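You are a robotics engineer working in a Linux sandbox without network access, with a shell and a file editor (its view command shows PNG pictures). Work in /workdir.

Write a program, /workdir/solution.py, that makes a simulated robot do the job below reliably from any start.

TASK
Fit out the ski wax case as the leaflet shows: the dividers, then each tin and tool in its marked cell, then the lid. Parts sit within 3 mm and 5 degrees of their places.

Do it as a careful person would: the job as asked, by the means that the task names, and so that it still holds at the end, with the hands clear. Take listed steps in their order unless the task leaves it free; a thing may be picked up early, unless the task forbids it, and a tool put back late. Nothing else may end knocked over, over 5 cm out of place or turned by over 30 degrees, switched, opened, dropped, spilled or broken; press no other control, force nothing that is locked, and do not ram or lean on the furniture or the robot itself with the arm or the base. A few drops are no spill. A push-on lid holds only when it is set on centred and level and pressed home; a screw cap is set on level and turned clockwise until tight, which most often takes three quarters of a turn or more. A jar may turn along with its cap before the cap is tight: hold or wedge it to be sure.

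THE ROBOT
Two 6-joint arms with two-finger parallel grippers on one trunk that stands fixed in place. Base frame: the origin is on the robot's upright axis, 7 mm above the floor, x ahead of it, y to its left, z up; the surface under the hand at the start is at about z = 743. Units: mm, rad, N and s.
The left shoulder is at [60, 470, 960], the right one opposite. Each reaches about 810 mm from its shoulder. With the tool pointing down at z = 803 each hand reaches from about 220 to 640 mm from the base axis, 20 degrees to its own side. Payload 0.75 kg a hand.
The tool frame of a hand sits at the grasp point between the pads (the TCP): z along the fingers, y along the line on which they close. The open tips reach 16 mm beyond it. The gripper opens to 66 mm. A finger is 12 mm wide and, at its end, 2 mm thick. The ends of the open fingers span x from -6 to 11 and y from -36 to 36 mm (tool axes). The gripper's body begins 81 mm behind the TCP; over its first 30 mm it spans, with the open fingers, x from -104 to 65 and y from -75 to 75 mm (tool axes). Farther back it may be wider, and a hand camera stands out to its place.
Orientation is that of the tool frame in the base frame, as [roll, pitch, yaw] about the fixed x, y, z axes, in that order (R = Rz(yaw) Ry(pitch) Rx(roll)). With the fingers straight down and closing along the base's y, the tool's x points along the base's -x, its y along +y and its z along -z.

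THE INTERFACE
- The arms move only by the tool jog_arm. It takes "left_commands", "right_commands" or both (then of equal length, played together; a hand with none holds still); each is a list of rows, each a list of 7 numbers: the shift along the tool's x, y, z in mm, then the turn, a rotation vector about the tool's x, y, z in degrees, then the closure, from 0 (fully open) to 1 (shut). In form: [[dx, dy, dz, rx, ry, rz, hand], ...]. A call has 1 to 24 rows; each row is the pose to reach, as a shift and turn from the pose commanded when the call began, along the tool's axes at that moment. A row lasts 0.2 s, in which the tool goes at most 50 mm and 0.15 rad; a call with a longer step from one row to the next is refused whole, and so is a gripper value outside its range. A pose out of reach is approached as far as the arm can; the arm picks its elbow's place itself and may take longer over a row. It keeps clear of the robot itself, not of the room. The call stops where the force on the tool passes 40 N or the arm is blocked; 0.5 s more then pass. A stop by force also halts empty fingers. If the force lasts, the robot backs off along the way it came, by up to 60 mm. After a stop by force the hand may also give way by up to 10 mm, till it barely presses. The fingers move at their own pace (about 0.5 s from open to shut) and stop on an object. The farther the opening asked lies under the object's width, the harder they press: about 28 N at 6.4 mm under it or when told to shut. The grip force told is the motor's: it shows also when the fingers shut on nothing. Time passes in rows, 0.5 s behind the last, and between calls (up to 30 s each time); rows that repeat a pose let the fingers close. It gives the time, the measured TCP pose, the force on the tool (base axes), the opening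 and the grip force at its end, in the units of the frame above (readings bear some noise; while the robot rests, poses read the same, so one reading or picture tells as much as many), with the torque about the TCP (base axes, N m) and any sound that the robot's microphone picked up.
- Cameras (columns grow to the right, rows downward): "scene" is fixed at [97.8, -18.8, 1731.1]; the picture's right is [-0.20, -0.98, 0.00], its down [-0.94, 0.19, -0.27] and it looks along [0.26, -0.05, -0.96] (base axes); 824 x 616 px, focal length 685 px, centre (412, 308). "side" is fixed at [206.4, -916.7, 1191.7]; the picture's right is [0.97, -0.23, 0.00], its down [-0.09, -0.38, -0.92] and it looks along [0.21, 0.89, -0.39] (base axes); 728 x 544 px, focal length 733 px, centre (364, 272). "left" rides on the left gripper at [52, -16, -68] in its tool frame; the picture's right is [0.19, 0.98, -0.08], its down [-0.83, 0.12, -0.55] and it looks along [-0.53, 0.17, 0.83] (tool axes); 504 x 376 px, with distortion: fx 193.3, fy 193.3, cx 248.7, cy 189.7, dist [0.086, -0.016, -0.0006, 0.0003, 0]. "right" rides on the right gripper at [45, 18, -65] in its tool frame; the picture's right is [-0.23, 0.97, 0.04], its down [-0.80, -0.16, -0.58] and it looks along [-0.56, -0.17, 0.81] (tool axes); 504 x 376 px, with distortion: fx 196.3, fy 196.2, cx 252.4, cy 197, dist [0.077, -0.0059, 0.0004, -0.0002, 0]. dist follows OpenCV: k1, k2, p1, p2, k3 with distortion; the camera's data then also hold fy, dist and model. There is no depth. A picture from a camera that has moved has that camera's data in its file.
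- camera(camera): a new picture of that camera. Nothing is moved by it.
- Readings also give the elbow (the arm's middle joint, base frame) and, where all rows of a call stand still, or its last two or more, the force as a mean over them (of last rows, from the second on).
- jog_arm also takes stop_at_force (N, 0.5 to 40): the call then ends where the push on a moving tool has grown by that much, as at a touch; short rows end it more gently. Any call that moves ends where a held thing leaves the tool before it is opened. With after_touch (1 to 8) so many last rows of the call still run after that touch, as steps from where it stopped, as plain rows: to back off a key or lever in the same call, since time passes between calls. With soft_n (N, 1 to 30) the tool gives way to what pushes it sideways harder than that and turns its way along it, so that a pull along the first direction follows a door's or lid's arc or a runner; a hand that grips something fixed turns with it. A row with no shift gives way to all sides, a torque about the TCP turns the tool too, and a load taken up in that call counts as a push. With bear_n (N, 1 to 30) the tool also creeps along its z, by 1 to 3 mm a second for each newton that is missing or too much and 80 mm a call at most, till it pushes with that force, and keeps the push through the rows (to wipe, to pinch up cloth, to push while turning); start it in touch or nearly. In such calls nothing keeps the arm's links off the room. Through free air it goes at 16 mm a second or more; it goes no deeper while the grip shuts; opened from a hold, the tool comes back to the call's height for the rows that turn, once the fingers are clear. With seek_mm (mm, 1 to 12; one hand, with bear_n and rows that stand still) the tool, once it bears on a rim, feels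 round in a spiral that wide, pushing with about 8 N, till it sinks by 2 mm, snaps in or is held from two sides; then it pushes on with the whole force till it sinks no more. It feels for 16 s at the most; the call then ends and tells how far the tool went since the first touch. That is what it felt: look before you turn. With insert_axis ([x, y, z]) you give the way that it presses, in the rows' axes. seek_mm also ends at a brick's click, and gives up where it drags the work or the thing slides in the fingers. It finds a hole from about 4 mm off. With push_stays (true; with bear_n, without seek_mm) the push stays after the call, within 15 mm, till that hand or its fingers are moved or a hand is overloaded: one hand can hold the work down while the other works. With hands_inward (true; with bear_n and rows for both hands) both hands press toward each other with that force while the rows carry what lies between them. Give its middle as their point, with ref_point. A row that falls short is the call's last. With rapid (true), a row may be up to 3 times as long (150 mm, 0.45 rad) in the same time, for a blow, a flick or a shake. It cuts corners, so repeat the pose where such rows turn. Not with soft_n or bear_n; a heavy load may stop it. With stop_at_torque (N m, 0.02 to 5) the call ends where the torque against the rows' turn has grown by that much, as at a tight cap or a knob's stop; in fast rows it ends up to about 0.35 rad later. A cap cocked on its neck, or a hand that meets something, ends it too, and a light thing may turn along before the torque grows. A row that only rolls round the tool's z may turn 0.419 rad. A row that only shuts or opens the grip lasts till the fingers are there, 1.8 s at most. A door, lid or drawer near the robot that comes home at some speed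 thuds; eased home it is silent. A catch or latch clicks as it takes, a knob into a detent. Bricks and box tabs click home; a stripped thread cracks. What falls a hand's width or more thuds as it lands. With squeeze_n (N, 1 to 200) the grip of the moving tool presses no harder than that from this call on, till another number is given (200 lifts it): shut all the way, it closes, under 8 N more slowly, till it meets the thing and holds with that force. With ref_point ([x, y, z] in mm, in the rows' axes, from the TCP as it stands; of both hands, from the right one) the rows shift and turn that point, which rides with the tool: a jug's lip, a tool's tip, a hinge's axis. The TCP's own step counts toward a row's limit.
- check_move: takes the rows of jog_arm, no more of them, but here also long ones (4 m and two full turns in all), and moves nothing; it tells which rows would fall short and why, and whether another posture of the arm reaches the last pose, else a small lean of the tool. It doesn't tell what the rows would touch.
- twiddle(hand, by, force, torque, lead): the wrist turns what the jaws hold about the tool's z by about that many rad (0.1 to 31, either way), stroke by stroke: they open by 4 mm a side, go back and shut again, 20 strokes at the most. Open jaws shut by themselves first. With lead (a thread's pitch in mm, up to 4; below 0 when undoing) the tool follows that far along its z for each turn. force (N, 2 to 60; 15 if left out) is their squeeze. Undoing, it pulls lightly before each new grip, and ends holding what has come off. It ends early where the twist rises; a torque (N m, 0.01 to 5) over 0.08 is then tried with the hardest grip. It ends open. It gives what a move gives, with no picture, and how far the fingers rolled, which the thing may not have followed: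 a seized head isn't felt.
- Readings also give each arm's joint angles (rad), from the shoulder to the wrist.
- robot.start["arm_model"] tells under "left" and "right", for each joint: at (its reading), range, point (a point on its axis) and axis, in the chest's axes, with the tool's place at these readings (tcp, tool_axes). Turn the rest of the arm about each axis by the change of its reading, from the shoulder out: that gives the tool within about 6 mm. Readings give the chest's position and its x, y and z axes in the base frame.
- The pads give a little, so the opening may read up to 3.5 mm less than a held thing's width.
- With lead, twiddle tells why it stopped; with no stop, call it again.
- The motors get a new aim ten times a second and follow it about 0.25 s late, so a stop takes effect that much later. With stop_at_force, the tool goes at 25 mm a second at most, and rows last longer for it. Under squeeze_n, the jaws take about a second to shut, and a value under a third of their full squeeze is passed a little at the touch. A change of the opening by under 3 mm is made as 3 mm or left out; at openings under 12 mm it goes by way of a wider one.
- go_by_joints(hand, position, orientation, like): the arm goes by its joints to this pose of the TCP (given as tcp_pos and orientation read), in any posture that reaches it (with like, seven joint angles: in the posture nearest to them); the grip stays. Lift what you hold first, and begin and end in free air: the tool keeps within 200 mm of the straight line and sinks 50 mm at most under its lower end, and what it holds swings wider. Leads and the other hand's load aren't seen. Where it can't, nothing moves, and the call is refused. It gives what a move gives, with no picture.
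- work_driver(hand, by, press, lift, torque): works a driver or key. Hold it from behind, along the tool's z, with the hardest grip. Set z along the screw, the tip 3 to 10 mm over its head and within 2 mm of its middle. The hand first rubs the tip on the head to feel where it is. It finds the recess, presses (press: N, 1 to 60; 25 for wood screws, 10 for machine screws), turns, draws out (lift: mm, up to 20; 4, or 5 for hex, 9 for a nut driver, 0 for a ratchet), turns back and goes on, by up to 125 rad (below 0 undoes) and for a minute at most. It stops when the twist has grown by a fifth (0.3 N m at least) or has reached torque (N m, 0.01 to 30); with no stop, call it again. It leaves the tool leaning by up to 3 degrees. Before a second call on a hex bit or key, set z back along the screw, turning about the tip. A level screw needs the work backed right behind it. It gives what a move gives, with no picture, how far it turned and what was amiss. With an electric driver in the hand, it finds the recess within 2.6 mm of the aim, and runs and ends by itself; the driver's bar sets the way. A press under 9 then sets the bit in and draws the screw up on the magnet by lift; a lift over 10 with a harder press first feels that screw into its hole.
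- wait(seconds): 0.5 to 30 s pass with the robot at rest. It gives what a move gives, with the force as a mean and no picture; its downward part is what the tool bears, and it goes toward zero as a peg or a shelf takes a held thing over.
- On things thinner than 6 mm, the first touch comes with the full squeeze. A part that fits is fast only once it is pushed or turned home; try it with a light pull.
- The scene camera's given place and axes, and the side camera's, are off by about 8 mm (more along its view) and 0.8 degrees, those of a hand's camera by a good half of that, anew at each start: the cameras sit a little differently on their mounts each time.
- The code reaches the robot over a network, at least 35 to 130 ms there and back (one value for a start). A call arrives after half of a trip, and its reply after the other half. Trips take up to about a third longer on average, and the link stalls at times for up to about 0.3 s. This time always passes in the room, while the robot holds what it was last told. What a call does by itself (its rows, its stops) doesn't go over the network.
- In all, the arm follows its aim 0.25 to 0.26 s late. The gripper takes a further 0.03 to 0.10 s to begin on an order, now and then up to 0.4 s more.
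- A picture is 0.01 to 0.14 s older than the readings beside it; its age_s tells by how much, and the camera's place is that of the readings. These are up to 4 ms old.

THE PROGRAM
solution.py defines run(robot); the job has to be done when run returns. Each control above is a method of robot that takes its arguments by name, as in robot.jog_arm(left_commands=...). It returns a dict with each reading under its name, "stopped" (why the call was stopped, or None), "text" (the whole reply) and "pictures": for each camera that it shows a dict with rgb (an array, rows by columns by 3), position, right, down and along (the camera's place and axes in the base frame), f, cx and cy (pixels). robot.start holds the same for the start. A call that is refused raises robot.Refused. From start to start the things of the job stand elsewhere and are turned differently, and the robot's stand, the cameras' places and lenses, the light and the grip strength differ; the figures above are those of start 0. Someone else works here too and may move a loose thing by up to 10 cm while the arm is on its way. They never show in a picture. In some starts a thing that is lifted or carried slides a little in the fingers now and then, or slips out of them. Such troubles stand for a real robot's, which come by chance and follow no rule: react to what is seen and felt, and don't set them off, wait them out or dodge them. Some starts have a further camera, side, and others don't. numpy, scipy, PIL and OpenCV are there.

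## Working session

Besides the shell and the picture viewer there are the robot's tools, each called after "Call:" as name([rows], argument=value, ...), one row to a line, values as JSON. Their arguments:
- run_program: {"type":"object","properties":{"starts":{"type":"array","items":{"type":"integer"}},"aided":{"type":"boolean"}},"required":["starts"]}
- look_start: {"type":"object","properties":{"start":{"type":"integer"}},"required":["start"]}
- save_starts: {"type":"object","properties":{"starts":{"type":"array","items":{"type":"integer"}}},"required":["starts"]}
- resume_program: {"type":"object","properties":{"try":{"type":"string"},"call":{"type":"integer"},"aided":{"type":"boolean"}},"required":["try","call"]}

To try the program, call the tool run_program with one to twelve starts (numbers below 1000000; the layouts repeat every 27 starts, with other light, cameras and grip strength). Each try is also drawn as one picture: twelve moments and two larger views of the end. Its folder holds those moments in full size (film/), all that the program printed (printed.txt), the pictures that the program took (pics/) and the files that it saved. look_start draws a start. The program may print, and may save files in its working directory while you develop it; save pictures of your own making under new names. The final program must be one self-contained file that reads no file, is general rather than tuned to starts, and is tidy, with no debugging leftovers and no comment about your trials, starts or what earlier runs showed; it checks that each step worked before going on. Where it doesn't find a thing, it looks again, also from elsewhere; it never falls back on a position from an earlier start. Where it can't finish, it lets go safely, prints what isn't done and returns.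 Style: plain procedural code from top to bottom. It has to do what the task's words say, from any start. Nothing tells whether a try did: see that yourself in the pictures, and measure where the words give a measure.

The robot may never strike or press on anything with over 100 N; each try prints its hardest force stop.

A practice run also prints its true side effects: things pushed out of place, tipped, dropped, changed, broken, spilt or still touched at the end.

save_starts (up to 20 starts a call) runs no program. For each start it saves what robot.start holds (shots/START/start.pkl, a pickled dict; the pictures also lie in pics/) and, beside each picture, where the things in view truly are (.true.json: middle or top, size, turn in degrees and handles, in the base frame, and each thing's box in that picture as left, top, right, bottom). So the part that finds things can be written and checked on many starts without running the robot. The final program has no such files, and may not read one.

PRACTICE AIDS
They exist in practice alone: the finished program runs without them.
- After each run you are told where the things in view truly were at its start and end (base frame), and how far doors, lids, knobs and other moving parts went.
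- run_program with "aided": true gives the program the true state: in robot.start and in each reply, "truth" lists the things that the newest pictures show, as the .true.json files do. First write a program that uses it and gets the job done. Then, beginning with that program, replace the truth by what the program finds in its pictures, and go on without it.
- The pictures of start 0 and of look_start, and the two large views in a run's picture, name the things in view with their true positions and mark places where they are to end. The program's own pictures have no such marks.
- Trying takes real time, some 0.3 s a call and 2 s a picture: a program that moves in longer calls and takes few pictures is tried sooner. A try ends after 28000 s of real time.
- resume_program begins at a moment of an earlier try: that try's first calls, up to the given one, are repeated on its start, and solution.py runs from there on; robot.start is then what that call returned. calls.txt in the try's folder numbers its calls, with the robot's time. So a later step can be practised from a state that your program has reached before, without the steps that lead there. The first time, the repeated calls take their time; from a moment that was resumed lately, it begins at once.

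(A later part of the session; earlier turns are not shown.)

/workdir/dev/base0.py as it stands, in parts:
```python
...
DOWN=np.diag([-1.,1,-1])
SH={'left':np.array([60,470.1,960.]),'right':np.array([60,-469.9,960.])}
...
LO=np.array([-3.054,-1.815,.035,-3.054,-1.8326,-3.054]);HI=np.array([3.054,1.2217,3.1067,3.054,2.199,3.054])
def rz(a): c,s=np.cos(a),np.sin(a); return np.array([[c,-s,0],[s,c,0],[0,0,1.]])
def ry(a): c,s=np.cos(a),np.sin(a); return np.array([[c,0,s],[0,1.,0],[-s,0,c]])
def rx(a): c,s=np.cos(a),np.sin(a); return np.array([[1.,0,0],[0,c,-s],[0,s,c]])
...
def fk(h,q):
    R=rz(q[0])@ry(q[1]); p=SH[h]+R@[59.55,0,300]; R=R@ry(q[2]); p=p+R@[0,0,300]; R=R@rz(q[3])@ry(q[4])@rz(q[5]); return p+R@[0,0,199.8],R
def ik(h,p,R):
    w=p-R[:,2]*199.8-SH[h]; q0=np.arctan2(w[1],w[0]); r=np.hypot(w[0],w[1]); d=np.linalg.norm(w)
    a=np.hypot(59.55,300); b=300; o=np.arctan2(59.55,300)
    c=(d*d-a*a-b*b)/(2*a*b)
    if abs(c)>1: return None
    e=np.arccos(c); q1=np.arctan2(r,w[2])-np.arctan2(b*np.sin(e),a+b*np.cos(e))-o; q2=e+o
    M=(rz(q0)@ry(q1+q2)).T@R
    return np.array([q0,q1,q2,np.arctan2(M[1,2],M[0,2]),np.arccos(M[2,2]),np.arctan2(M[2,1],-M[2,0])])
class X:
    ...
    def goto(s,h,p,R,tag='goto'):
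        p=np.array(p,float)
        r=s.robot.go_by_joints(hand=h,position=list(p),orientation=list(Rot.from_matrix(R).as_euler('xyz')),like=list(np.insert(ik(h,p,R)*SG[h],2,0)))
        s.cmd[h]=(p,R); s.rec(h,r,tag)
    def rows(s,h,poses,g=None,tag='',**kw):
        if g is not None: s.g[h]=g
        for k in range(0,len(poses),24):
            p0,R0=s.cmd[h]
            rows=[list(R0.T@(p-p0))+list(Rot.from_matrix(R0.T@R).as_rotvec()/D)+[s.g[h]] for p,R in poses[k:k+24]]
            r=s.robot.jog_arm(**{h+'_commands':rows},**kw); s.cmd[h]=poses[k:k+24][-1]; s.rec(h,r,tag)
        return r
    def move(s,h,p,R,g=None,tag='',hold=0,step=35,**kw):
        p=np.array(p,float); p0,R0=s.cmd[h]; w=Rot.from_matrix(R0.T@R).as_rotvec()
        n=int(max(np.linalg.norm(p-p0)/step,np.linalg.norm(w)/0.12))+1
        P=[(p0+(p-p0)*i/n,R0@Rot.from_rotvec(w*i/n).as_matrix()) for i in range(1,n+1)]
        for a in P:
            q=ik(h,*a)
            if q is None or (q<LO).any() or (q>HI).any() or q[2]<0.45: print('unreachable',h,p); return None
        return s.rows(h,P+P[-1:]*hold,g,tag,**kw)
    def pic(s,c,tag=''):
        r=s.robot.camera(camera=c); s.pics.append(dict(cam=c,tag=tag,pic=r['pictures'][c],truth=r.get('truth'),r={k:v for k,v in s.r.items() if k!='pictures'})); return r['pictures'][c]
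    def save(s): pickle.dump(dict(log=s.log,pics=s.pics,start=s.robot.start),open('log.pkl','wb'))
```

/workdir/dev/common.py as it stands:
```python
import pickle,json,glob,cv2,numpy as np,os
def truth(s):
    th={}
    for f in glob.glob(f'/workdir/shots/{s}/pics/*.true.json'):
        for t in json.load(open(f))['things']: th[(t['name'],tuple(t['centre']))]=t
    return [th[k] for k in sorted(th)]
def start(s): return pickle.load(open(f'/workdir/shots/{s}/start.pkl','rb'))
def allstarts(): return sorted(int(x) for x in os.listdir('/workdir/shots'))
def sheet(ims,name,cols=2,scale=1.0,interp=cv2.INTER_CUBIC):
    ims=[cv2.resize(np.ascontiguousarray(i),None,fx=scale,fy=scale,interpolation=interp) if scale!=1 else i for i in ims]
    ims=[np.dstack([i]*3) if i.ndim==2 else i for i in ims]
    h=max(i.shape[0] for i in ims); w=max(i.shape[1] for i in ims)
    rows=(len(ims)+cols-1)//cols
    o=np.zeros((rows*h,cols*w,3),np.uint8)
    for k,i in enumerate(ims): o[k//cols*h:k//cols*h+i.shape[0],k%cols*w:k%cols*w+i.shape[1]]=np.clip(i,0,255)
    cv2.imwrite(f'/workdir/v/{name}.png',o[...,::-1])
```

View /workdir/v/a.png

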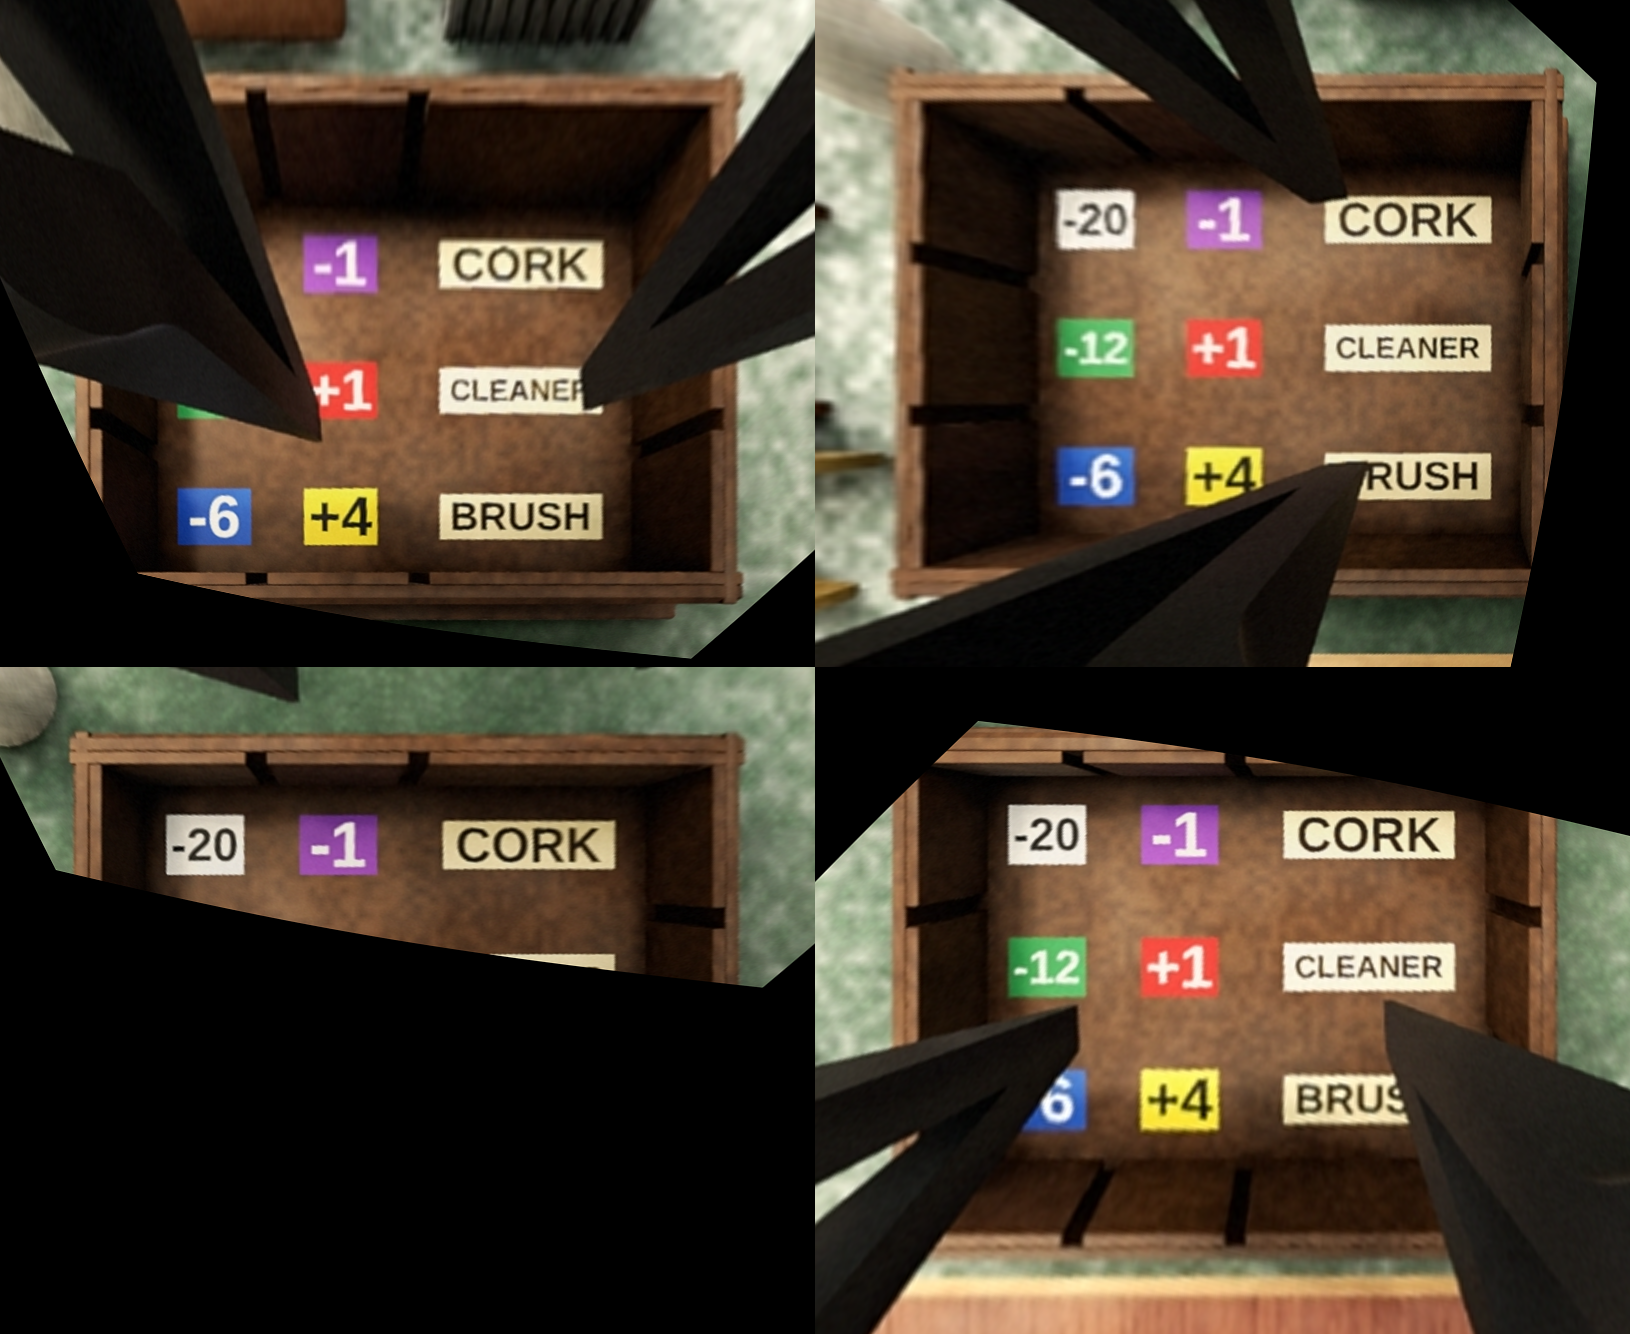

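```bash
cd /workdir; cat > solution.py <<'E'
import sys; sys.path.insert(0,'/workdir/dev')
from base0 import *
def run(robot):
    x=X(robot)
    T={t['name']:t for t in robot.start['truth']}
    c=np.array(T['ski wax case']['centre'])
    park={'left':[260,560,1050],'right':[200,-650,1050]}
    x.goto('left',park['left'],DOWN); x.goto('right',park['right'],DOWN)
    x.pic('scene')
    rng=np.random.default_rng(int(c[0]))
    for h in('left','right'):
        az=np.arctan2(*(c-SH[h])[1::-1])
        x.move(h,SH[h]+rz(az)@[400,0,40],rz(az)@DOWN)
        n=0
        for it in range(4000):
            yaw=rng.uniform(-150,150)*D; lean=rng.uniform(-15,45)*D; side=rng.uniform(-30,30)*D
            R=rz(az)@ry(-lean)@rx(side)@rz(yaw)@DOWN
            ray=R@np.array([-.25,0,.97])
            if ray[2]>-.6: continue
            p=c+rng.uniform(-30,30,3)*[1,1,0]-ray*rng.uniform(160,260)-R@[51,0,-67]
            q=ik(h,p,R)
            if q is None or q[2]<.55 or (q<LO+.1).any() or (q>HI-.1).any() or q[4]<.3 or p[2]<c[2]+100 or p[0]>520: continue
            if x.move(h,p,R,hold=1):
                x.pic(h,'cal'); n+=1
            if n==16: break
        x.move(h,SH[h]+rz(az)@[450,0,-50],rz(az)@DOWN)
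        for g in(0,.25,.5,.8,1):
            x.move(h,*x.cmd[h],g,hold=2); x.pic(h,'finger')
        q0=x.log[-1]['qc']
        if h=='right':
            q=q0+[.012,.06,-.04,.015,.025,.015]; x.rows(h,[fk(h,q)],tag='fine0')
            for i in range(30):
                q=q+np.array([1,1,-1,1,1,1])*.0007; x.rows(h,[fk(h,q)],tag='fine')
            for i in range(10):
                q=q0+rng.uniform(-.003,.003,6); A=np.array([.004,.025,.012,.005,.01,.006])
                x.rows(h,[fk(h,q+A*(-1)**k*(1.7-k*.07)) for k in range(18)]+[fk(h,q)],tag='dither')
        x.move(h,SH[h]+rz(az)@[400,0,40],rz(az)@DOWN,0); x.move(h,park[h],DOWN)
    x.save()
E
```

```text
(no output)
```

Call:
run_program(starts=[2,11,12,19,9,22], aided=true)

```text
start 2: the program crashed; ended at 162 s after 126 calls; force stops 0; side effects: none; picture: runs/007_start2/film.png
truly, at the start (base frame, mm): long divider middle [308.0, 192.0, 772.0], turned 92.0 degrees; short divider middle [395.0, 195.0, 772.0], turned 92.0 degrees; long divider middle [339.0, 201.0, 772.0], turned 91.0 degrees; short divider middle [438.0, 197.0, 772.0], turned 92.0 degrees; white wax tin middle [485.0, 175.0, 786.0], turned -48.0 degrees; green wax tin middle [526.0, 125.0, 786.0], turned -162.0 degrees; blue wax tin middle [555.0, 259.0, 786.0], turned -87.0 degrees; purple wax tin middle [542.0, 195.0, 786.0], turned -72.0 degrees; red wax tin middle [467.0, 258.0, 786.0], turned -45.0 degrees; yellow wax tin middle [644.0, 277.0, 778.0], turned 14.0 degrees; waxing cork middle [541.0, 28.0, 784.0], turned -88.0 degrees; black ski brush middle [545.0, -78.0, 784.0], turned -88.0 degrees; orange cleaner flask middle [287.0, -83.0, 786.0], turned -101.0 degrees; wax case lid middle [467.0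, -255.0, 802.0], turned 85.0 degrees; ski wax case middle [399.0, -31.0, 775.0], turned -88.0 degrees; green project board middle [433.0, -29.0, 760.0], turned -88.0 degrees
truly, at the end (base frame, mm): long divider middle [308.0, 192.0, 772.0], turned 92.0 degrees; short divider middle [395.0, 195.0, 772.0], turned 92.0 degrees; long divider middle [339.0, 201.0, 772.0], turned 91.0 degrees; short divider middle [438.0, 197.0, 772.0], turned 92.0 degrees; white wax tin middle [485.0, 175.0, 786.0], turned -48.0 degrees; green wax tin middle [526.0, 125.0, 786.0], turned -162.0 degrees; blue wax tin middle [555.0, 259.0, 786.0], turned -87.0 degrees; purple wax tin middle [542.0, 195.0, 786.0], turned -72.0 degrees; red wax tin middle [467.0, 258.0, 786.0], turned -45.0 degrees; yellow wax tin middle [644.0, 277.0, 778.0], turned 14.0 degrees; waxing cork middle [541.0, 28.0, 784.0], turned -88.0 degrees; black ski brush middle [545.0, -78.0, 784.0], turned -88.0 degrees; orange cleaner flask middle [287.0, -83.0, 786.0], turned -101.0 degrees; wax case lid middle [467.0, -255.0, 802.0], turned 85.0 degrees; ski wax case middle [399.0, -31.0, 775.0], turned -88.0 degrees; green project board middle [433.0, -29.0, 760.0], turned -88.0 degrees
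unreachable left [423.33  35.36 946.73]
unreachable right [264.27 -90.29 884.87]
unreachable right [339.26  29.59 919.69]
unreachable right [363.16 -40.01 890.24]
unreachable right [380.96 -90.72 912.81]
unreachable right [375.56 -37.16 892.76]
Traceback (most recent call last):
  File "solution.py", line 36, in run
    x.rows(h,[fk(h,q+A*(-1)**k*(1.7-k*.07)) for k in range(18)]+[fk(h,q)],tag='dither')
    ~~~~~~^^^^^^^^^^^^^^^^^^^^^^^^^^^^^^^^^^^^^^^^^^^^^^^^^^^^^^^^^^^^^^^^^^^^^^^^^^^^^
  File "/workdir/dev/base0.py", line 38, in rows
    r=s.robot.jog_arm(**{h+'_commands':rows},**kw); s.cmd[h]=poses[k:k+24][-1]; s.rec(h,r,tag)
Refused: row 2 steps farther than a row can; nothing moved

start 11: the program crashed; ended at 133 s after 127 calls; force stops 0; side effects: none; picture: runs/007_start11/film.png
truly, at the start (base frame, mm): long divider middle [307.0, 216.0, 778.0], turned 89.0 degrees; short divider middle [387.0, 217.0, 778.0], turned 96.0 degrees; long divider middle [350.0, 215.0, 778.0], turned 89.0 degrees; short divider middle [436.0, 213.0, 778.0], turned 89.0 degrees; white wax tin middle [493.0, 265.0, 791.0], turned 54.0 degrees; green wax tin middle [483.0, 212.0, 791.0], turned 116.0 degrees; blue wax tin middle [548.0, 203.0, 791.0], turned -154.0 degrees; purple wax tin middle [519.0, 129.0, 791.0], turned -126.0 degrees; red wax tin middle [605.0, 279.0, 783.0], turned 149.0 degrees; yellow wax tin middle [474.0, 157.0, 791.0], turned 140.0 degrees; waxing cork middle [527.0, 38.0, 789.0], turned -91.0 degrees; black ski brush middle [525.0, -67.0, 789.0], turned -91.0 degrees; orange cleaner flask middle [284.0, -277.0, 792.0], turned 149.0 degrees; wax case lid middle [442.0, -267.0, 807.0], turned -1.0 degrees; ski wax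 case middle [383.0, -11.0, 781.0], turned -91.0 degrees; green project board middle [416.0, -11.0, 766.0], turned -91.0 degrees
truly, at the end (base frame, mm): long divider middle [307.0, 216.0, 778.0], turned 89.0 degrees; short divider middle [387.0, 217.0, 778.0], turned 96.0 degrees; long divider middle [350.0, 215.0, 778.0], turned 89.0 degrees; short divider middle [436.0, 213.0, 778.0], turned 89.0 degrees; white wax tin middle [493.0, 265.0, 791.0], turned 54.0 degrees; green wax tin middle [483.0, 212.0, 791.0], turned 116.0 degrees; blue wax tin middle [548.0, 203.0, 791.0], turned -154.0 degrees; purple wax tin middle [519.0, 129.0, 791.0], turned -126.0 degrees; red wax tin middle [605.0, 279.0, 783.0], turned 149.0 degrees; yellow wax tin middle [474.0, 157.0, 791.0], turned 140.0 degrees; waxing cork middle [527.0, 38.0, 789.0], turned -91.0 degrees; black ski brush middle [525.0, -67.0, 789.0], turned -91.0 degrees; orange cleaner flask middle [284.0, -277.0, 792.0], turned 149.0 degrees; wax case lid middle [442.0, -267.0, 807.0], turned -1.0 degrees; ski wax case middle [383.0, -11.0, 781.0], turned -91.0 degrees; green project board middle [416.0, -11.0, 766.0], turned -91.0 degrees
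unreachable left [317.09   9.2  896.72]
unreachable left [373.91  97.28 919.13]
unreachable left [328.18   6.34 925.01]
unreachable right [358.23 -59.86 908.08]
unreachable right [361.07 -26.68 929.19]
unreachable right [331.93 -15.7  888.77]
Traceback (most recent call last):
  File "solution.py", line 36, in run
    x.rows(h,[fk(h,q+A*(-1)**k*(1.7-k*.07)) for k in range(18)]+[fk(h,q)],tag='dither')
    ~~~~~~^^^^^^^^^^^^^^^^^^^^^^^^^^^^^^^^^^^^^^^^^^^^^^^^^^^^^^^^^^^^^^^^^^^^^^^^^^^^^
  File "/workdir/dev/base0.py", line 38, in rows
    r=s.robot.jog_arm(**{h+'_commands':rows},**kw); s.cmd[h]=poses[k:k+24][-1]; s.rec(h,r,tag)
Refused: row 2 steps farther than a row can; nothing moved

start 12: the program crashed; ended at 163 s after 127 calls; force stops 0; side effects: none; picture: runs/007_start12/film.png
truly, at the start (base frame, mm): long divider middle [291.0, 226.0, 761.0], turned 92.0 degrees; short divider middle [365.0, 229.0, 761.0], turned 89.0 degrees; long divider middle [322.0, 212.0, 761.0], turned 93.0 degrees; short divider middle [426.0, 232.0, 761.0], turned 92.0 degrees; white wax tin middle [477.0, 270.0, 775.0], turned 151.0 degrees; green wax tin middle [593.0, 259.0, 767.0], turned -67.0 degrees; blue wax tin middle [541.0, 162.0, 775.0], turned -91.0 degrees; purple wax tin middle [523.0, 222.0, 775.0], turned 178.0 degrees; red wax tin middle [460.0, 221.0, 775.0], turned 138.0 degrees; yellow wax tin middle [522.0, 293.0, 775.0], turned 47.0 degrees; waxing cork middle [532.0, 57.0, 773.0], turned -88.0 degrees; black ski brush middle [536.0, -53.0, 773.0], turned -88.0 degrees; orange cleaner flask middle [352.0, -301.0, 775.0], turned -75.0 degrees; wax case lid middle [479.0, -229.0, 792.0], turned 92.0 degrees; ski wax case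 middle [385.0, -4.0, 764.0], turned -88.0 degrees; green project board middle [420.0, -3.0, 748.0], turned -88.0 degrees
truly, at the end (base frame, mm): long divider middle [291.0, 226.0, 761.0], turned 92.0 degrees; short divider middle [365.0, 229.0, 761.0], turned 89.0 degrees; long divider middle [322.0, 212.0, 761.0], turned 93.0 degrees; short divider middle [426.0, 232.0, 761.0], turned 92.0 degrees; white wax tin middle [477.0, 270.0, 775.0], turned 151.0 degrees; green wax tin middle [593.0, 259.0, 767.0], turned -67.0 degrees; blue wax tin middle [541.0, 162.0, 775.0], turned -91.0 degrees; purple wax tin middle [523.0, 222.0, 775.0], turned 178.0 degrees; red wax tin middle [460.0, 221.0, 775.0], turned 138.0 degrees; yellow wax tin middle [522.0, 293.0, 775.0], turned 47.0 degrees; waxing cork middle [532.0, 57.0, 773.0], turned -88.0 degrees; black ski brush middle [536.0, -53.0, 773.0], turned -88.0 degrees; orange cleaner flask middle [352.0, -301.0, 775.0], turned -75.0 degrees; wax case lid middle [479.0, -229.0, 792.0], turned 92.0 degrees; ski wax case middle [387.0, -3.0, 764.0], turned -89.0 degrees; green project board middle [420.0, -3.0, 748.0], turned -88.0 degrees
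unreachable left [421.05  75.41 896.99]
unreachable right [340.01 -24.75 870.35]
unreachable right [377.43 -69.37 918.79]
unreachable right [358.63 -26.21 883.6 ]
Traceback (most recent call last):
  File "solution.py", line 36, in run
    x.rows(h,[fk(h,q+A*(-1)**k*(1.7-k*.07)) for k in range(18)]+[fk(h,q)],tag='dither')
    ~~~~~~^^^^^^^^^^^^^^^^^^^^^^^^^^^^^^^^^^^^^^^^^^^^^^^^^^^^^^^^^^^^^^^^^^^^^^^^^^^^^
  File "/workdir/dev/base0.py", line 38, in rows
    r=s.robot.jog_arm(**{h+'_commands':rows},**kw); s.cmd[h]=poses[k:k+24][-1]; s.rec(h,r,tag)
Refused: row 2 steps farther than a row can; nothing moved

start 19: the program crashed; ended at 193 s after 131 calls; force stops 0; side effects: none; picture: runs/007_start19/film.png
truly, at the start (base frame, mm): long divider middle [274.0, 218.0, 777.0], turned 93.0 degrees; short divider middle [361.0, 223.0, 777.0], turned 93.0 degrees; long divider middle [317.0, 221.0, 777.0], turned 93.0 degrees; short divider middle [405.0, 225.0, 777.0], turned 93.0 degrees; white wax tin middle [453.0, 205.0, 791.0], turned -170.0 degrees; green wax tin middle [632.0, 255.0, 783.0], turned -126.0 degrees; blue wax tin middle [442.0, 158.0, 791.0], turned -5.0 degrees; purple wax tin middle [522.0, 227.0, 791.0], turned -134.0 degrees; red wax tin middle [462.0, 256.0, 791.0], turned 56.0 degrees; yellow wax tin middle [514.0, 145.0, 791.0], turned 123.0 degrees; waxing cork middle [512.0, 55.0, 789.0], turned -87.0 degrees; black ski brush middle [517.0, -52.0, 789.0], turned -87.0 degrees; orange cleaner flask middle [285.0, -218.0, 792.0], turned -99.0 degrees; wax case lid middle [427.0, -272.0, 808.0], turned -176.0 degrees; ski wax case middle [368.0, -6.0, 780.0], turned -87.0 degrees; green project board middle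 [402.0, -4.0, 765.0], turned -87.0 degrees
truly, at the end (base frame, mm): long divider middle [274.0, 218.0, 777.0], turned 93.0 degrees; short divider middle [361.0, 223.0, 777.0], turned 93.0 degrees; long divider middle [317.0, 221.0, 777.0], turned 93.0 degrees; short divider middle [405.0, 225.0, 777.0], turned 93.0 degrees; white wax tin middle [453.0, 205.0, 791.0], turned -170.0 degrees; green wax tin middle [632.0, 255.0, 783.0], turned -126.0 degrees; blue wax tin middle [442.0, 158.0, 791.0], turned -5.0 degrees; purple wax tin middle [522.0, 227.0, 791.0], turned -134.0 degrees; red wax tin middle [462.0, 256.0, 791.0], turned 56.0 degrees; yellow wax tin middle [514.0, 145.0, 791.0], turned 123.0 degrees; waxing cork middle [512.0, 55.0, 789.0], turned -87.0 degrees; black ski brush middle [517.0, -52.0, 789.0], turned -87.0 degrees; orange cleaner flask middle [285.0, -218.0, 792.0], turned -99.0 degrees; wax case lid middle [427.0, -272.0, 808.0], turned -176.0 degrees; ski wax case middle [368.0, -6.0, 780.0], turned -87.0 degrees; green project board middle [402.0, -4.0, 765.0], turned -87.0 degrees
unreachable left [287.26  33.73 932.96]
unreachable left [326.33 -24.05 940.47]
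unreachable left [266.11  30.21 917.95]
unreachable right [263.62  29.73 916.55]
unreachable right [328.53 -30.78 917.3 ]
unreachable right [324.19 -25.71 908.64]
unreachable right [264.94 -64.56 927.08]
unreachable right [362.07 -18.31 939.48]
Traceback (most recent call last):
  File "solution.py", line 36, in run
    x.rows(h,[fk(h,q+A*(-1)**k*(1.7-k*.07)) for k in range(18)]+[fk(h,q)],tag='dither')
    ~~~~~~^^^^^^^^^^^^^^^^^^^^^^^^^^^^^^^^^^^^^^^^^^^^^^^^^^^^^^^^^^^^^^^^^^^^^^^^^^^^^
  File "/workdir/dev/base0.py", line 38, in rows
    r=s.robot.jog_arm(**{h+'_commands':rows},**kw); s.cmd[h]=poses[k:k+24][-1]; s.rec(h,r,tag)
Refused: row 2 steps farther than a row can; nothing moved

start 9: the program crashed; ended at 164 s after 126 calls; force stops 0; side effects: none; picture: runs/007_start9/film.png
truly, at the start (base frame, mm): long divider middle [330.0, 325.0, 762.0], turned 89.0 degrees; short divider middle [419.0, 323.0, 762.0], turned 89.0 degrees; long divider middle [374.0, 324.0, 762.0], turned 89.0 degrees; short divider middle [463.0, 322.0, 762.0], turned 89.0 degrees; white wax tin middle [503.0, 379.0, 776.0], turned 151.0 degrees; green wax tin middle [565.0, 225.0, 776.0], turned 129.0 degrees; blue wax tin middle [663.0, 360.0, 768.0], turned 67.0 degrees; purple wax tin middle [586.0, 352.0, 776.0], turned -80.0 degrees; red wax tin middle [508.0, 330.0, 776.0], turned -110.0 degrees; yellow wax tin middle [498.0, 270.0, 776.0], turned 51.0 degrees; waxing cork middle [558.0, 143.0, 774.0], turned -91.0 degrees; black ski brush middle [555.0, 35.0, 774.0], turned -91.0 degrees; orange cleaner flask middle [308.0, -234.0, 777.0], turned -180.0 degrees; wax case lid middle [463.0, -202.0, 793.0], turned 174.0 degrees; ski wax case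 middle [409.0, 92.0, 765.0], turned -91.0 degrees; green project board middle [443.0, 91.0, 750.0], turned -91.0 degrees
truly, at the end (base frame, mm): long divider middle [330.0, 325.0, 762.0], turned 89.0 degrees; short divider middle [419.0, 323.0, 762.0], turned 89.0 degrees; long divider middle [374.0, 324.0, 762.0], turned 89.0 degrees; short divider middle [463.0, 322.0, 762.0], turned 89.0 degrees; white wax tin middle [503.0, 379.0, 776.0], turned 151.0 degrees; green wax tin middle [565.0, 225.0, 776.0], turned 129.0 degrees; blue wax tin middle [663.0, 360.0, 768.0], turned 67.0 degrees; purple wax tin middle [586.0, 352.0, 776.0], turned -80.0 degrees; red wax tin middle [508.0, 330.0, 776.0], turned -110.0 degrees; yellow wax tin middle [498.0, 270.0, 776.0], turned 51.0 degrees; waxing cork middle [558.0, 143.0, 774.0], turned -91.0 degrees; black ski brush middle [555.0, 35.0, 774.0], turned -91.0 degrees; orange cleaner flask middle [308.0, -234.0, 777.0], turned -180.0 degrees; wax case lid middle [463.0, -202.0, 793.0], turned 174.0 degrees; ski wax case middle [409.0, 92.0, 765.0], turned -91.0 degrees; green project board middle [443.0, 91.0, 750.0], turned -91.0 degrees
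unreachable left [436.35 136.69 887.3 ]
unreachable left [443.21  93.03 872.82]
unreachable right [402.21  12.87 890.88]
unreachable right [285.39  68.85 896.55]
unreachable right [292.43  45.88 878.  ]
Traceback (most recent call last):
  File "solution.py", line 36, in run
    x.rows(h,[fk(h,q+A*(-1)**k*(1.7-k*.07)) for k in range(18)]+[fk(h,q)],tag='dither')
    ~~~~~~^^^^^^^^^^^^^^^^^^^^^^^^^^^^^^^^^^^^^^^^^^^^^^^^^^^^^^^^^^^^^^^^^^^^^^^^^^^^^
  File "/workdir/dev/base0.py", line 38, in rows
    r=s.robot.jog_arm(**{h+'_commands':rows},**kw); s.cmd[h]=poses[k:k+24][-1]; s.rec(h,r,tag)
Refused: row 2 steps farther than a row can; nothing moved

start 22: the program crashed; ended at 137 s after 128 calls; force stops 0; side effects: none; picture: runs/007_start22/film.png
truly, at the start (base frame, mm): long divider middle [267.0, 163.0, 769.0], turned 88.0 degrees; short divider middle [351.0, 161.0, 769.0], turned -114.0 degrees; long divider middle [309.0, 162.0, 769.0], turned 88.0 degrees; short divider middle [394.0, 160.0, 769.0], turned 88.0 degrees; white wax tin middle [512.0, 68.0, 782.0], turned -135.0 degrees; green wax tin middle [449.0, 208.0, 782.0], turned -103.0 degrees; blue wax tin middle [515.0, 221.0, 782.0], turned -92.0 degrees; purple wax tin middle [577.0, 189.0, 775.0], turned -140.0 degrees; red wax tin middle [439.0, 142.0, 782.0], turned -135.0 degrees; yellow wax tin middle [412.0, 70.0, 782.0], turned 174.0 degrees; waxing cork middle [483.0, -13.0, 781.0], turned -92.0 degrees; black ski brush middle [480.0, -116.0, 781.0], turned -92.0 degrees; orange cleaner flask middle [267.0, -243.0, 783.0], turned 165.0 degrees; wax case lid middle [433.0, -340.0, 798.0], turned 64.0 degrees; ski wax case middle [341.0, -60.0, 772.0], turned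 -92.0 degrees; green project board middle [374.0, -61.0, 757.0], turned -92.0 degrees
truly, at the end (base frame, mm): long divider middle [267.0, 163.0, 769.0], turned 88.0 degrees; short divider middle [351.0, 161.0, 769.0], turned -114.0 degrees; long divider middle [309.0, 162.0, 769.0], turned 88.0 degrees; short divider middle [394.0, 160.0, 769.0], turned 88.0 degrees; white wax tin middle [512.0, 68.0, 782.0], turned -135.0 degrees; green wax tin middle [449.0, 208.0, 782.0], turned -103.0 degrees; blue wax tin middle [515.0, 221.0, 782.0], turned -92.0 degrees; purple wax tin middle [577.0, 189.0, 775.0], turned -140.0 degrees; red wax tin middle [439.0, 142.0, 782.0], turned -135.0 degrees; yellow wax tin middle [412.0, 70.0, 782.0], turned 174.0 degrees; waxing cork middle [483.0, -13.0, 781.0], turned -92.0 degrees; black ski brush middle [480.0, -116.0, 781.0], turned -92.0 degrees; orange cleaner flask middle [267.0, -243.0, 783.0], turned 165.0 degrees; wax case lid middle [433.0, -340.0, 798.0], turned 64.0 degrees; ski wax case middle [341.0, -60.0, 772.0], turned -92.0 degrees; green project board middle [374.0, -61.0, 757.0], turned -92.0 degrees
unreachable left [337.36 -44.66 919.17]
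unreachable left [252.6  -46.38 888.  ]
unreachable left [306.29 -26.33 934.49]
unreachable left [322.81  54.95 898.42]
unreachable right [287.95 -50.11 881.15]
unreachable right [305.4  -75.8  879.55]
unreachable right [ 370.44 -123.49  927.84]
unreachable right [363.42 -50.26 925.18]
unreachable right [283.66  10.93 907.39]
unreachable right [329.28 -83.86 884.13]
unreachable right [285.   -41.23 946.89]
unreachable right [329.86 -28.11 913.28]
Traceback (most recent call last):
  File "solution.py", line 36, in run
    x.rows(h,[fk(h,q+A*(-1)**k*(1.7-k*.07)) for k in range(18)]+[fk(h,q)],tag='dither')
    ~~~~~~^^^^^^^^^^^^^^^^^^^^^^^^^^^^^^^^^^^^^^^^^^^^^^^^^^^^^^^^^^^^^^^^^^^^^^^^^^^^^
  File "/workdir/dev/base0.py", line 38, in rows
    r=s.robot.jog_arm(**{h+'_commands':rows},**kw); s.cmd[h]=poses[k:k+24][-1]; s.rec(h,r,tag)
Refused: row 2 steps farther than a row can; nothing moved
```

```bash
cd /workdir
cat > solution.py <<'E'
import sys; sys.path.insert(0,'/workdir/dev')
from base0 import *
def run(robot):
  x=X(robot)
  try:
    h='right'; rng=np.random.default_rng(0)
    x.goto(h,[430,-100,880],DOWN)
    q0=x.log[-1]['qc']
    q=q0+[.012,.06,-.04,.015,.025,.015]; x.rows(h,[fk(h,q)],tag='fine0')
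    for i in range(40):
        q=q+np.array([1,1,-1,1,1,1])*.0007; x.rows(h,[fk(h,q)],tag='fine')
    for i in range(10):
        q=q0+rng.uniform(-.003,.003,6); A=np.array([.004,.025,-.012,.005,.01,.006])
        x.rows(h,[fk(h,q+A*(-1)**k*(1.9-k*.08)) for k in range(18)]+[fk(h,q)],tag='dither')
    for i in range(8):
        q=q0+rng.uniform(-.003,.003,6); A=np.array([.004,.025,-.012,.005,.01,.006])
        x.rows(h,[fk(h,q+A*(-1)**(k//2)*(1.6-k//2*.1)) for k in range(20)]+[fk(h,q)],tag='dither2')
  finally: x.save()
E
```

```text
(no output)
```

Call:
run_program(starts=[1])

```text
start 1: the program ran to its end; ended at 119 s after 60 calls; force stops 0; side effects: none; picture: runs/008_start1/film.png
truly, at the start (base frame, mm): long divider middle [258.0, 112.0, 762.0], turned 94.0 degrees; short divider middle [341.0, 117.0, 762.0], turned 94.0 degrees; long divider middle [317.0, 101.0, 762.0], turned 88.0 degrees; short divider middle [390.0, 129.0, 763.0], turned 86.0 degrees; white wax tin middle [495.0, 106.0, 775.0], turned 161.0 degrees; green wax tin middle [636.0, 172.0, 767.0], turned 51.0 degrees; blue wax tin middle [449.0, 182.0, 775.0], turned -104.0 degrees; purple wax tin middle [485.0, 44.0, 775.0], turned 34.0 degrees; red wax tin middle [440.0, 101.0, 775.0], turned -134.0 degrees; yellow wax tin middle [417.0, 55.0, 775.0], turned -15.0 degrees; waxing cork middle [486.0, -41.0, 773.0], turned -86.0 degrees; black ski brush middle [492.0, -143.0, 773.0], turned -86.0 degrees; orange cleaner flask middle [279.0, -330.0, 775.0], turned 175.0 degrees; wax case lid middle [442.0, -308.0, 790.0], turned 91.0 degrees; ski wax case middle [350.0, -101.0, 764.0], turned -86.0 degrees; green project board middle [383.0, -99.0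, 750.0], turned -86.0 degrees
truly, at the end (base frame, mm): long divider middle [258.0, 112.0, 762.0], turned 94.0 degrees; short divider middle [341.0, 117.0, 762.0], turned 94.0 degrees; long divider middle [317.0, 101.0, 762.0], turned 88.0 degrees; short divider middle [390.0, 129.0, 763.0], turned 86.0 degrees; white wax tin middle [495.0, 106.0, 775.0], turned 161.0 degrees; green wax tin middle [636.0, 172.0, 767.0], turned 51.0 degrees; blue wax tin middle [449.0, 182.0, 775.0], turned -104.0 degrees; purple wax tin middle [485.0, 44.0, 775.0], turned 34.0 degrees; red wax tin middle [440.0, 101.0, 775.0], turned -134.0 degrees; yellow wax tin middle [417.0, 55.0, 775.0], turned -15.0 degrees; waxing cork middle [486.0, -41.0, 773.0], turned -86.0 degrees; black ski brush middle [492.0, -143.0, 773.0], turned -86.0 degrees; orange cleaner flask middle [279.0, -330.0, 775.0], turned 175.0 degrees; wax case lid middle [442.0, -308.0, 790.0], turned 91.0 degrees; green project board middle [383.0, -99.0, 750.0], turned -86.0 degrees; ski wax case middle [350.0, -101.0, 764.0], turned -86.0 degrees
```

```bash
cd /workdir/dev; python3 -c "
from common import *
from base0 import *
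L=pickle.load(open('../runs/008_start1/log.pkl','rb'))
np.set_printoptions(precision=1,floatmode='fixed',linewidth=250)
Q=lambda e:np.delete(e['r']['right_joint angles'],2)
E=[e for e in L['log'] if e['tag'].startswith('fine')]
for j in range(6):
    print(j,((E[0]['qc']-Q(E[0]))[j]*1000).round(1),np.round(np.array([Q(e)[j]-Q(E[0])[j] for e in E])*1000).astype(int))
print(np.array([np.arctan2(*(e['pose'][0]-SH['right'])[1::-1])*1000 for e in E]))
for e in L['log']:
    if e['tag'].startswith('dither'): print(e['tag'],(e['qc']-Q(e))*1000,e['pose'][0]-e['cmd'][0])
"
```

```text
0 1.3 [ 0  0  0  2  2  5  5  5  5  5  7  7  9  9 10 10 12 12 12 12 12 12 12 12 14 14 14 16 16 17 19 21 21 21 24 24 24 26 28 28 28]
1 -4.6 [ 0  1  1  3  5  5  5  7  7  7  7  7  7 17 17 17 17 17 17 17 17 17 17 17 17 17 17 20 20 20 20 20 22 22 22 22 22 22 22 24 24]
2 -15.3 [  0  -2  -2  -2  -5  -5  -5  -5  -5  -5  -5  -5  -5 -17 -17 -17 -17 -17 -17 -17 -17 -17 -15 -14 -14 -12  -9 -17 -17 -17 -17 -17 -19 -19 -21 -21 -21 -21 -21 -21 -21]
3 1.0 [ 0  0  0  0  0  0  0  3  5  5  5  5  5  7  7  7  7 16 16 16 16 16 17 17 17 17 17 21 21 21 21 21 24 24 24 24 24 24 24 24 24]
4 3.5 [ 0  0  0  0  0  0  0  7  5  5  5  5  2 12 12 12 12 12 12 12 12 12 12 12 12 10  7 19 16 16 16 16 23 23 23 23 23 23 23 23 23]
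5 6.3 [ 0  0  0  2  2  5  5  9  9  9  9  9 11 11 11 11 11 12 12 12 14 14 16 18 18 18 18 19 19 19 21 23 25 25 25 25 25 28 28 28 28]
[800.1 800.5 800.5 803.1 803.6 805.6 805.8 807.0 807.5 807.6 809.5 809.8 811.6 812.8 813.4 813.4 815.3 818.7 818.9 818.9 818.9 818.9 819.9 820.5 820.5 820.6 821.5 823.7 823.9 825.8 828.4 830.0 831.5 831.6 833.5 834.5 834.5 837.2 837.5 838.4 838.4]
dither [  4.1 -27.0 -20.0  -2.9   8.3   5.7] [ -3.1  -6.1 -19.5]
dither [  0.9 -24.2 -19.0  -2.4   6.4  -1.7] [ -5.0  -4.8 -18.3]
dither [  2.4 -18.4 -24.9  -1.9   8.6   5.5] [ -4.8  -5.1 -16.6]
dither [  0.1 -23.0 -24.1  -2.3  12.5   1.1] [ -4.5  -4.2 -18.4]
dither [  1.0 -19.3 -19.3  -2.1   5.6   1.2] [ -4.5  -3.9 -15.6]
dither [  1.4 -30.2 -14.5  -0.7   6.6  -2.9] [ -3.7  -4.3 -19.4]
dither [  1.2 -27.2 -19.7  -0.9   6.9   0.2] [ -5.0  -5.1 -19.9]
dither [  0.8 -23.5 -19.9  -2.7   7.8   1.0] [ -4.3  -4.5 -17.5]
dither [ -1.2 -18.6 -29.6  -1.6  13.7  -1.4] [ -5.7  -4.5 -17.5]
dither [ -0.7 -22.7 -15.6  -1.2   6.8   2.6] [ -3.7  -3.5 -16.3]
dither2 [  2.7 -24.4 -17.7   0.5   7.3   4.3] [ -3.2  -4.7 -17.3]
dither2 [  1.5 -19.9 -29.1  -2.4  14.2   3.8] [ -4.9  -5.5 -18.2]
dither2 [  4.9 -22.8 -10.3  -0.4  -4.8   8.2] [ -2.6  -5.7 -14.5]
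dither2 [ -1.0 -22.8 -17.7  -0.0   8.6   2.0] [ -4.0  -3.9 -17.3]
dither2 [  2.8 -24.2 -23.0  -0.4   6.1   4.6] [ -4.4  -6.8 -19.6]
dither2 [ -1.2 -15.8 -27.2   2.2  12.3   3.0] [ -4.7  -4.9 -16.0]
dither2 [  5.2 -17.7 -19.0  -3.1   4.3   8.7] [ -2.7  -5.8 -14.7]
dither2 [  5.1 -18.0 -18.7  -2.8   8.1   9.8] [ -2.4  -5.3 -14.5]
```

```bash
cd /workdir/dev; python3 -c "
from common import *
from base0 import *
L=pickle.load(open('../runs/008_start1/log.pkl','rb'))
np.set_printoptions(precision=1,floatmode='fixed',linewidth=250)
Q=lambda e:np.delete(e['r']['right_joint angles'],2)
E=[e for e in L['log'] if e['tag'].startswith('fine')]
Z=rz(-.8)
for e in E: print(Z@(e['cmd'][0]-E[0]['cmd'][0]),Z@(e['pose'][0]-E[0]['pose'][0]),Z@(np.array(e['r']['right_elbow'])-E[0]['r']['right_elbow']),((e['qc']-Q(e))*1000).round().astype(int),Z@e['r']['right_contact_force'],round(e['r']['time'],1))
"
```

```text
[0.0 0.0 0.0] [0.0 0.0 0.0] [0.0 0.0 0.0] [  1  -5 -15   1   3   6] [-7.5 -1.0 -0.3] 2.1
[-0.0  0.5 -0.2] [-0.2  0.2 -0.5] [0.9 0.7 0.1] [  2  -5 -14   2   4   7] [-6.4 -0.5 -0.1] 3.0
[-0.0  1.0 -0.3] [-0.2  0.2 -0.5] [0.9 0.7 0.1] [  3  -4 -15   2   5   8] [-6.5 -0.2  1.0] 3.8
[-0.0  1.5 -0.5] [-0.3  1.6 -1.3] [0.9 0.7 0.1] [  1  -5 -15   3   6   6] [-6.4 -0.8  0.1] 4.7
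[-0.1  2.0 -0.7] [ 0.3  1.8 -1.2] [ 0.8  0.8 -1.1] [  2  -7 -13   4   6   7] [-7.4 -0.5  0.5] 5.5
[-0.1  2.5 -0.8] [ 0.4  2.9 -1.3] [ 1.6  1.2 -1.1] [  0  -6 -14   4   7   5] [-0.3  0.4  1.2] 6.3
[-0.1  3.0 -1.0] [ 0.3  3.0 -1.3] [ 1.6  1.2 -1.1] [  0  -5 -14   5   8   5] [ 1.5 -0.6  1.5] 7.2
[-0.1  3.5 -1.1] [-1.0  3.6 -2.5] [ 1.6  1.2 -1.1] [  1  -7 -15   3   1   2] [-7.4  0.0 -1.0] 8.0
[-0.1  4.0 -1.3] [-0.9  3.8 -2.5] [ 1.6  1.2 -1.1] [  2  -6 -16   2   4   3] [-5.2 -0.7  1.6] 8.8
[-0.1  4.5 -1.5] [-0.9  3.9 -2.5] [ 1.6  1.2 -1.1] [  3  -5 -17   2   5   4] [-5.2  0.6  0.6] 9.7
[-0.1  5.0 -1.6] [-1.0  4.9 -2.5] [ 1.7  2.8 -1.0] [  1  -5 -17   3   5   4] [-2.2 -0.5  0.7] 10.5
[-0.2  5.5 -1.8] [-1.0  5.0 -2.6] [ 1.7  2.8 -1.0] [  2  -4 -18   4   6   5] [-4.4  0.3  0.9] 11.3
[-0.2  6.0 -2.0] [ 0.2  6.0 -2.5] [ 1.6  2.7 -2.0] [  1  -3 -19   4  10   4] [-1.2 -0.1  2.0] 12.2
[-0.2  6.5 -2.1] [ 0.4  6.6 -4.2] [ 2.9  2.9 -4.4] [  1 -12  -7   3   1   4] [-8.6  0.7 -0.7] 13.0
[-0.2  7.0 -2.3] [ 0.5  6.9 -4.3] [ 2.9  2.9 -4.4] [  1 -12  -8   4   1   5] [-4.5 -1.2  0.8] 13.8
[-0.2  7.6 -2.4] [ 0.5  6.9 -4.3] [ 2.9  2.9 -4.4] [  2 -11  -9   4   2   6] [-4.8 -0.2  0.7] 14.7
[-0.3  8.1 -2.6] [ 0.5  7.9 -4.4] [ 3.6  3.6 -4.0] [  0 -10  -9   5   3   6] [-1.1  0.7  1.6] 15.5
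[-0.3  8.6 -2.8] [ 0.2  9.7 -4.1] [ 3.6  3.6 -4.0] [  1 -10 -10  -3   3   6] [ 1.2 -0.2  0.9] 16.3
[-0.3  9.1 -2.9] [ 0.2  9.8 -4.1] [ 3.6  3.6 -4.0] [  2  -9 -11  -2   4   7] [ 0.1 -0.1  0.8] 17.2
[-0.3  9.6 -3.1] [ 0.2  9.8 -4.1] [ 3.6  3.6 -4.0] [  3  -8 -12  -2   5   8] [-0.8 -0.1  0.6] 18.0
[-0.3 10.1 -3.2] [ 0.2  9.8 -4.1] [ 3.6  3.6 -4.0] [  3  -8 -12  -1   5   6] [2.9 0.6 0.2] 18.8
[-0.4 10.6 -3.4] [ 0.2  9.8 -4.1] [ 3.6  3.6 -4.0] [  4  -7 -13   0   6   7] [ 2.7 -0.3  1.5] 19.7
[-0.4 11.1 -3.6] [-0.3 10.3 -4.8] [ 3.6  3.6 -4.0] [  5  -6 -16  -1   7   6] [1.6 0.2 1.1] 20.5
[-0.4 11.6 -3.7] [-0.7 10.6 -5.3] [ 3.6  3.6 -4.0] [  5  -5 -17   0   8   4] [3.0 0.5 1.8] 21.3
[-0.4 12.1 -3.9] [-0.8 10.6 -5.2] [ 3.6  3.6 -4.0] [  4  -5 -18   1   8   5] [ 3.3 -0.2  1.3] 22.2
[-0.5 12.6 -4.0] [-0.8 10.7 -5.4] [ 3.6  3.6 -4.0] [  5  -4 -21   2  11   6] [ 3.5 -0.6  1.1] 23.0
[-0.5 13.1 -4.2] [-1.6 11.1 -6.8] [ 3.1  4.1 -4.2] [  5  -3 -24   2  15   6] [ 2.0 -0.5  0.6] 23.8
[-0.5 13.6 -4.4] [-1.7 12.3 -5.7] [ 4.5  4.2 -5.1] [  4  -6 -17  -1   3   6] [ 0.5 -0.4  1.4] 24.8
[-0.5 14.1 -4.5] [-0.9 12.4 -5.8] [ 4.5  4.2 -5.1] [  5  -5 -18   0   7   7] [ 2.5 -0.2  1.6] 25.6
[-0.6 14.6 -4.7] [-0.6 13.4 -5.7] [ 3.9  4.9 -5.1] [  5  -4 -19   0   8   8] [ 0.1 -0.1  1.1] 26.4
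[-0.6 15.1 -4.8] [-0.8 14.7 -5.9] [ 3.9  4.9 -5.1] [  3  -4 -19   1   8   6] [-0.7 -0.3  1.0] 27.3
[-0.6 15.6 -5.0] [-0.6 15.6 -5.9] [ 4.6  5.6 -5.2] [  2  -3 -20   2   9   5] [0.7 0.3 0.7] 28.1
[-0.6 16.1 -5.2] [-2.2 16.3 -6.5] [ 4.6  5.6 -5.2] [  3  -4 -19  -1   3   4] [-7.3 -0.8  0.0] 28.9
[-0.7 16.6 -5.3] [-2.1 16.4 -6.4] [ 4.6  5.6 -5.2] [  3  -3 -19   0   4   4] [-7.5  0.4 -0.5] 29.8
[-0.7 17.1 -5.5] [-1.9 17.4 -6.6] [ 4.9  6.4 -5.1] [  1  -3 -18   1   4   5] [-6.9  0.3 -0.2] 30.6
[-0.7 17.6 -5.6] [-2.0 17.9 -6.6] [ 4.6  6.9 -6.0] [  2  -2 -19   1   5   6] [-4.5  0.6  0.6] 31.4
[-0.8 18.1 -5.8] [-1.9 17.8 -6.6] [ 4.6  6.9 -6.0] [  2  -1 -19   2   6   6] [ 1.4 -0.0  1.8] 32.3
[-0.8 18.6 -6.0] [-1.8 19.3 -6.5] [ 4.6  6.9 -6.0] [  1  -1 -20   3   6   4] [-2.0  0.6  0.9] 33.1
[-0.8 19.1 -6.1] [-1.8 19.4 -6.5] [ 4.6  6.9 -6.0] [  0   0 -21   4   7   5] [-1.8 -0.5  0.7] 33.9
[-0.9 19.6 -6.3] [-1.9 19.9 -6.7] [ 4.6  6.9 -6.0] [  1  -1 -22   4   8   6] [-3.9 -0.0  0.9] 34.8
[-0.9 20.1 -6.4] [-1.9 19.9 -6.7] [ 4.6  6.9 -6.0] [  1  -1 -22   5   8   6] [-4.0 -0.2 -0.2] 35.6
```

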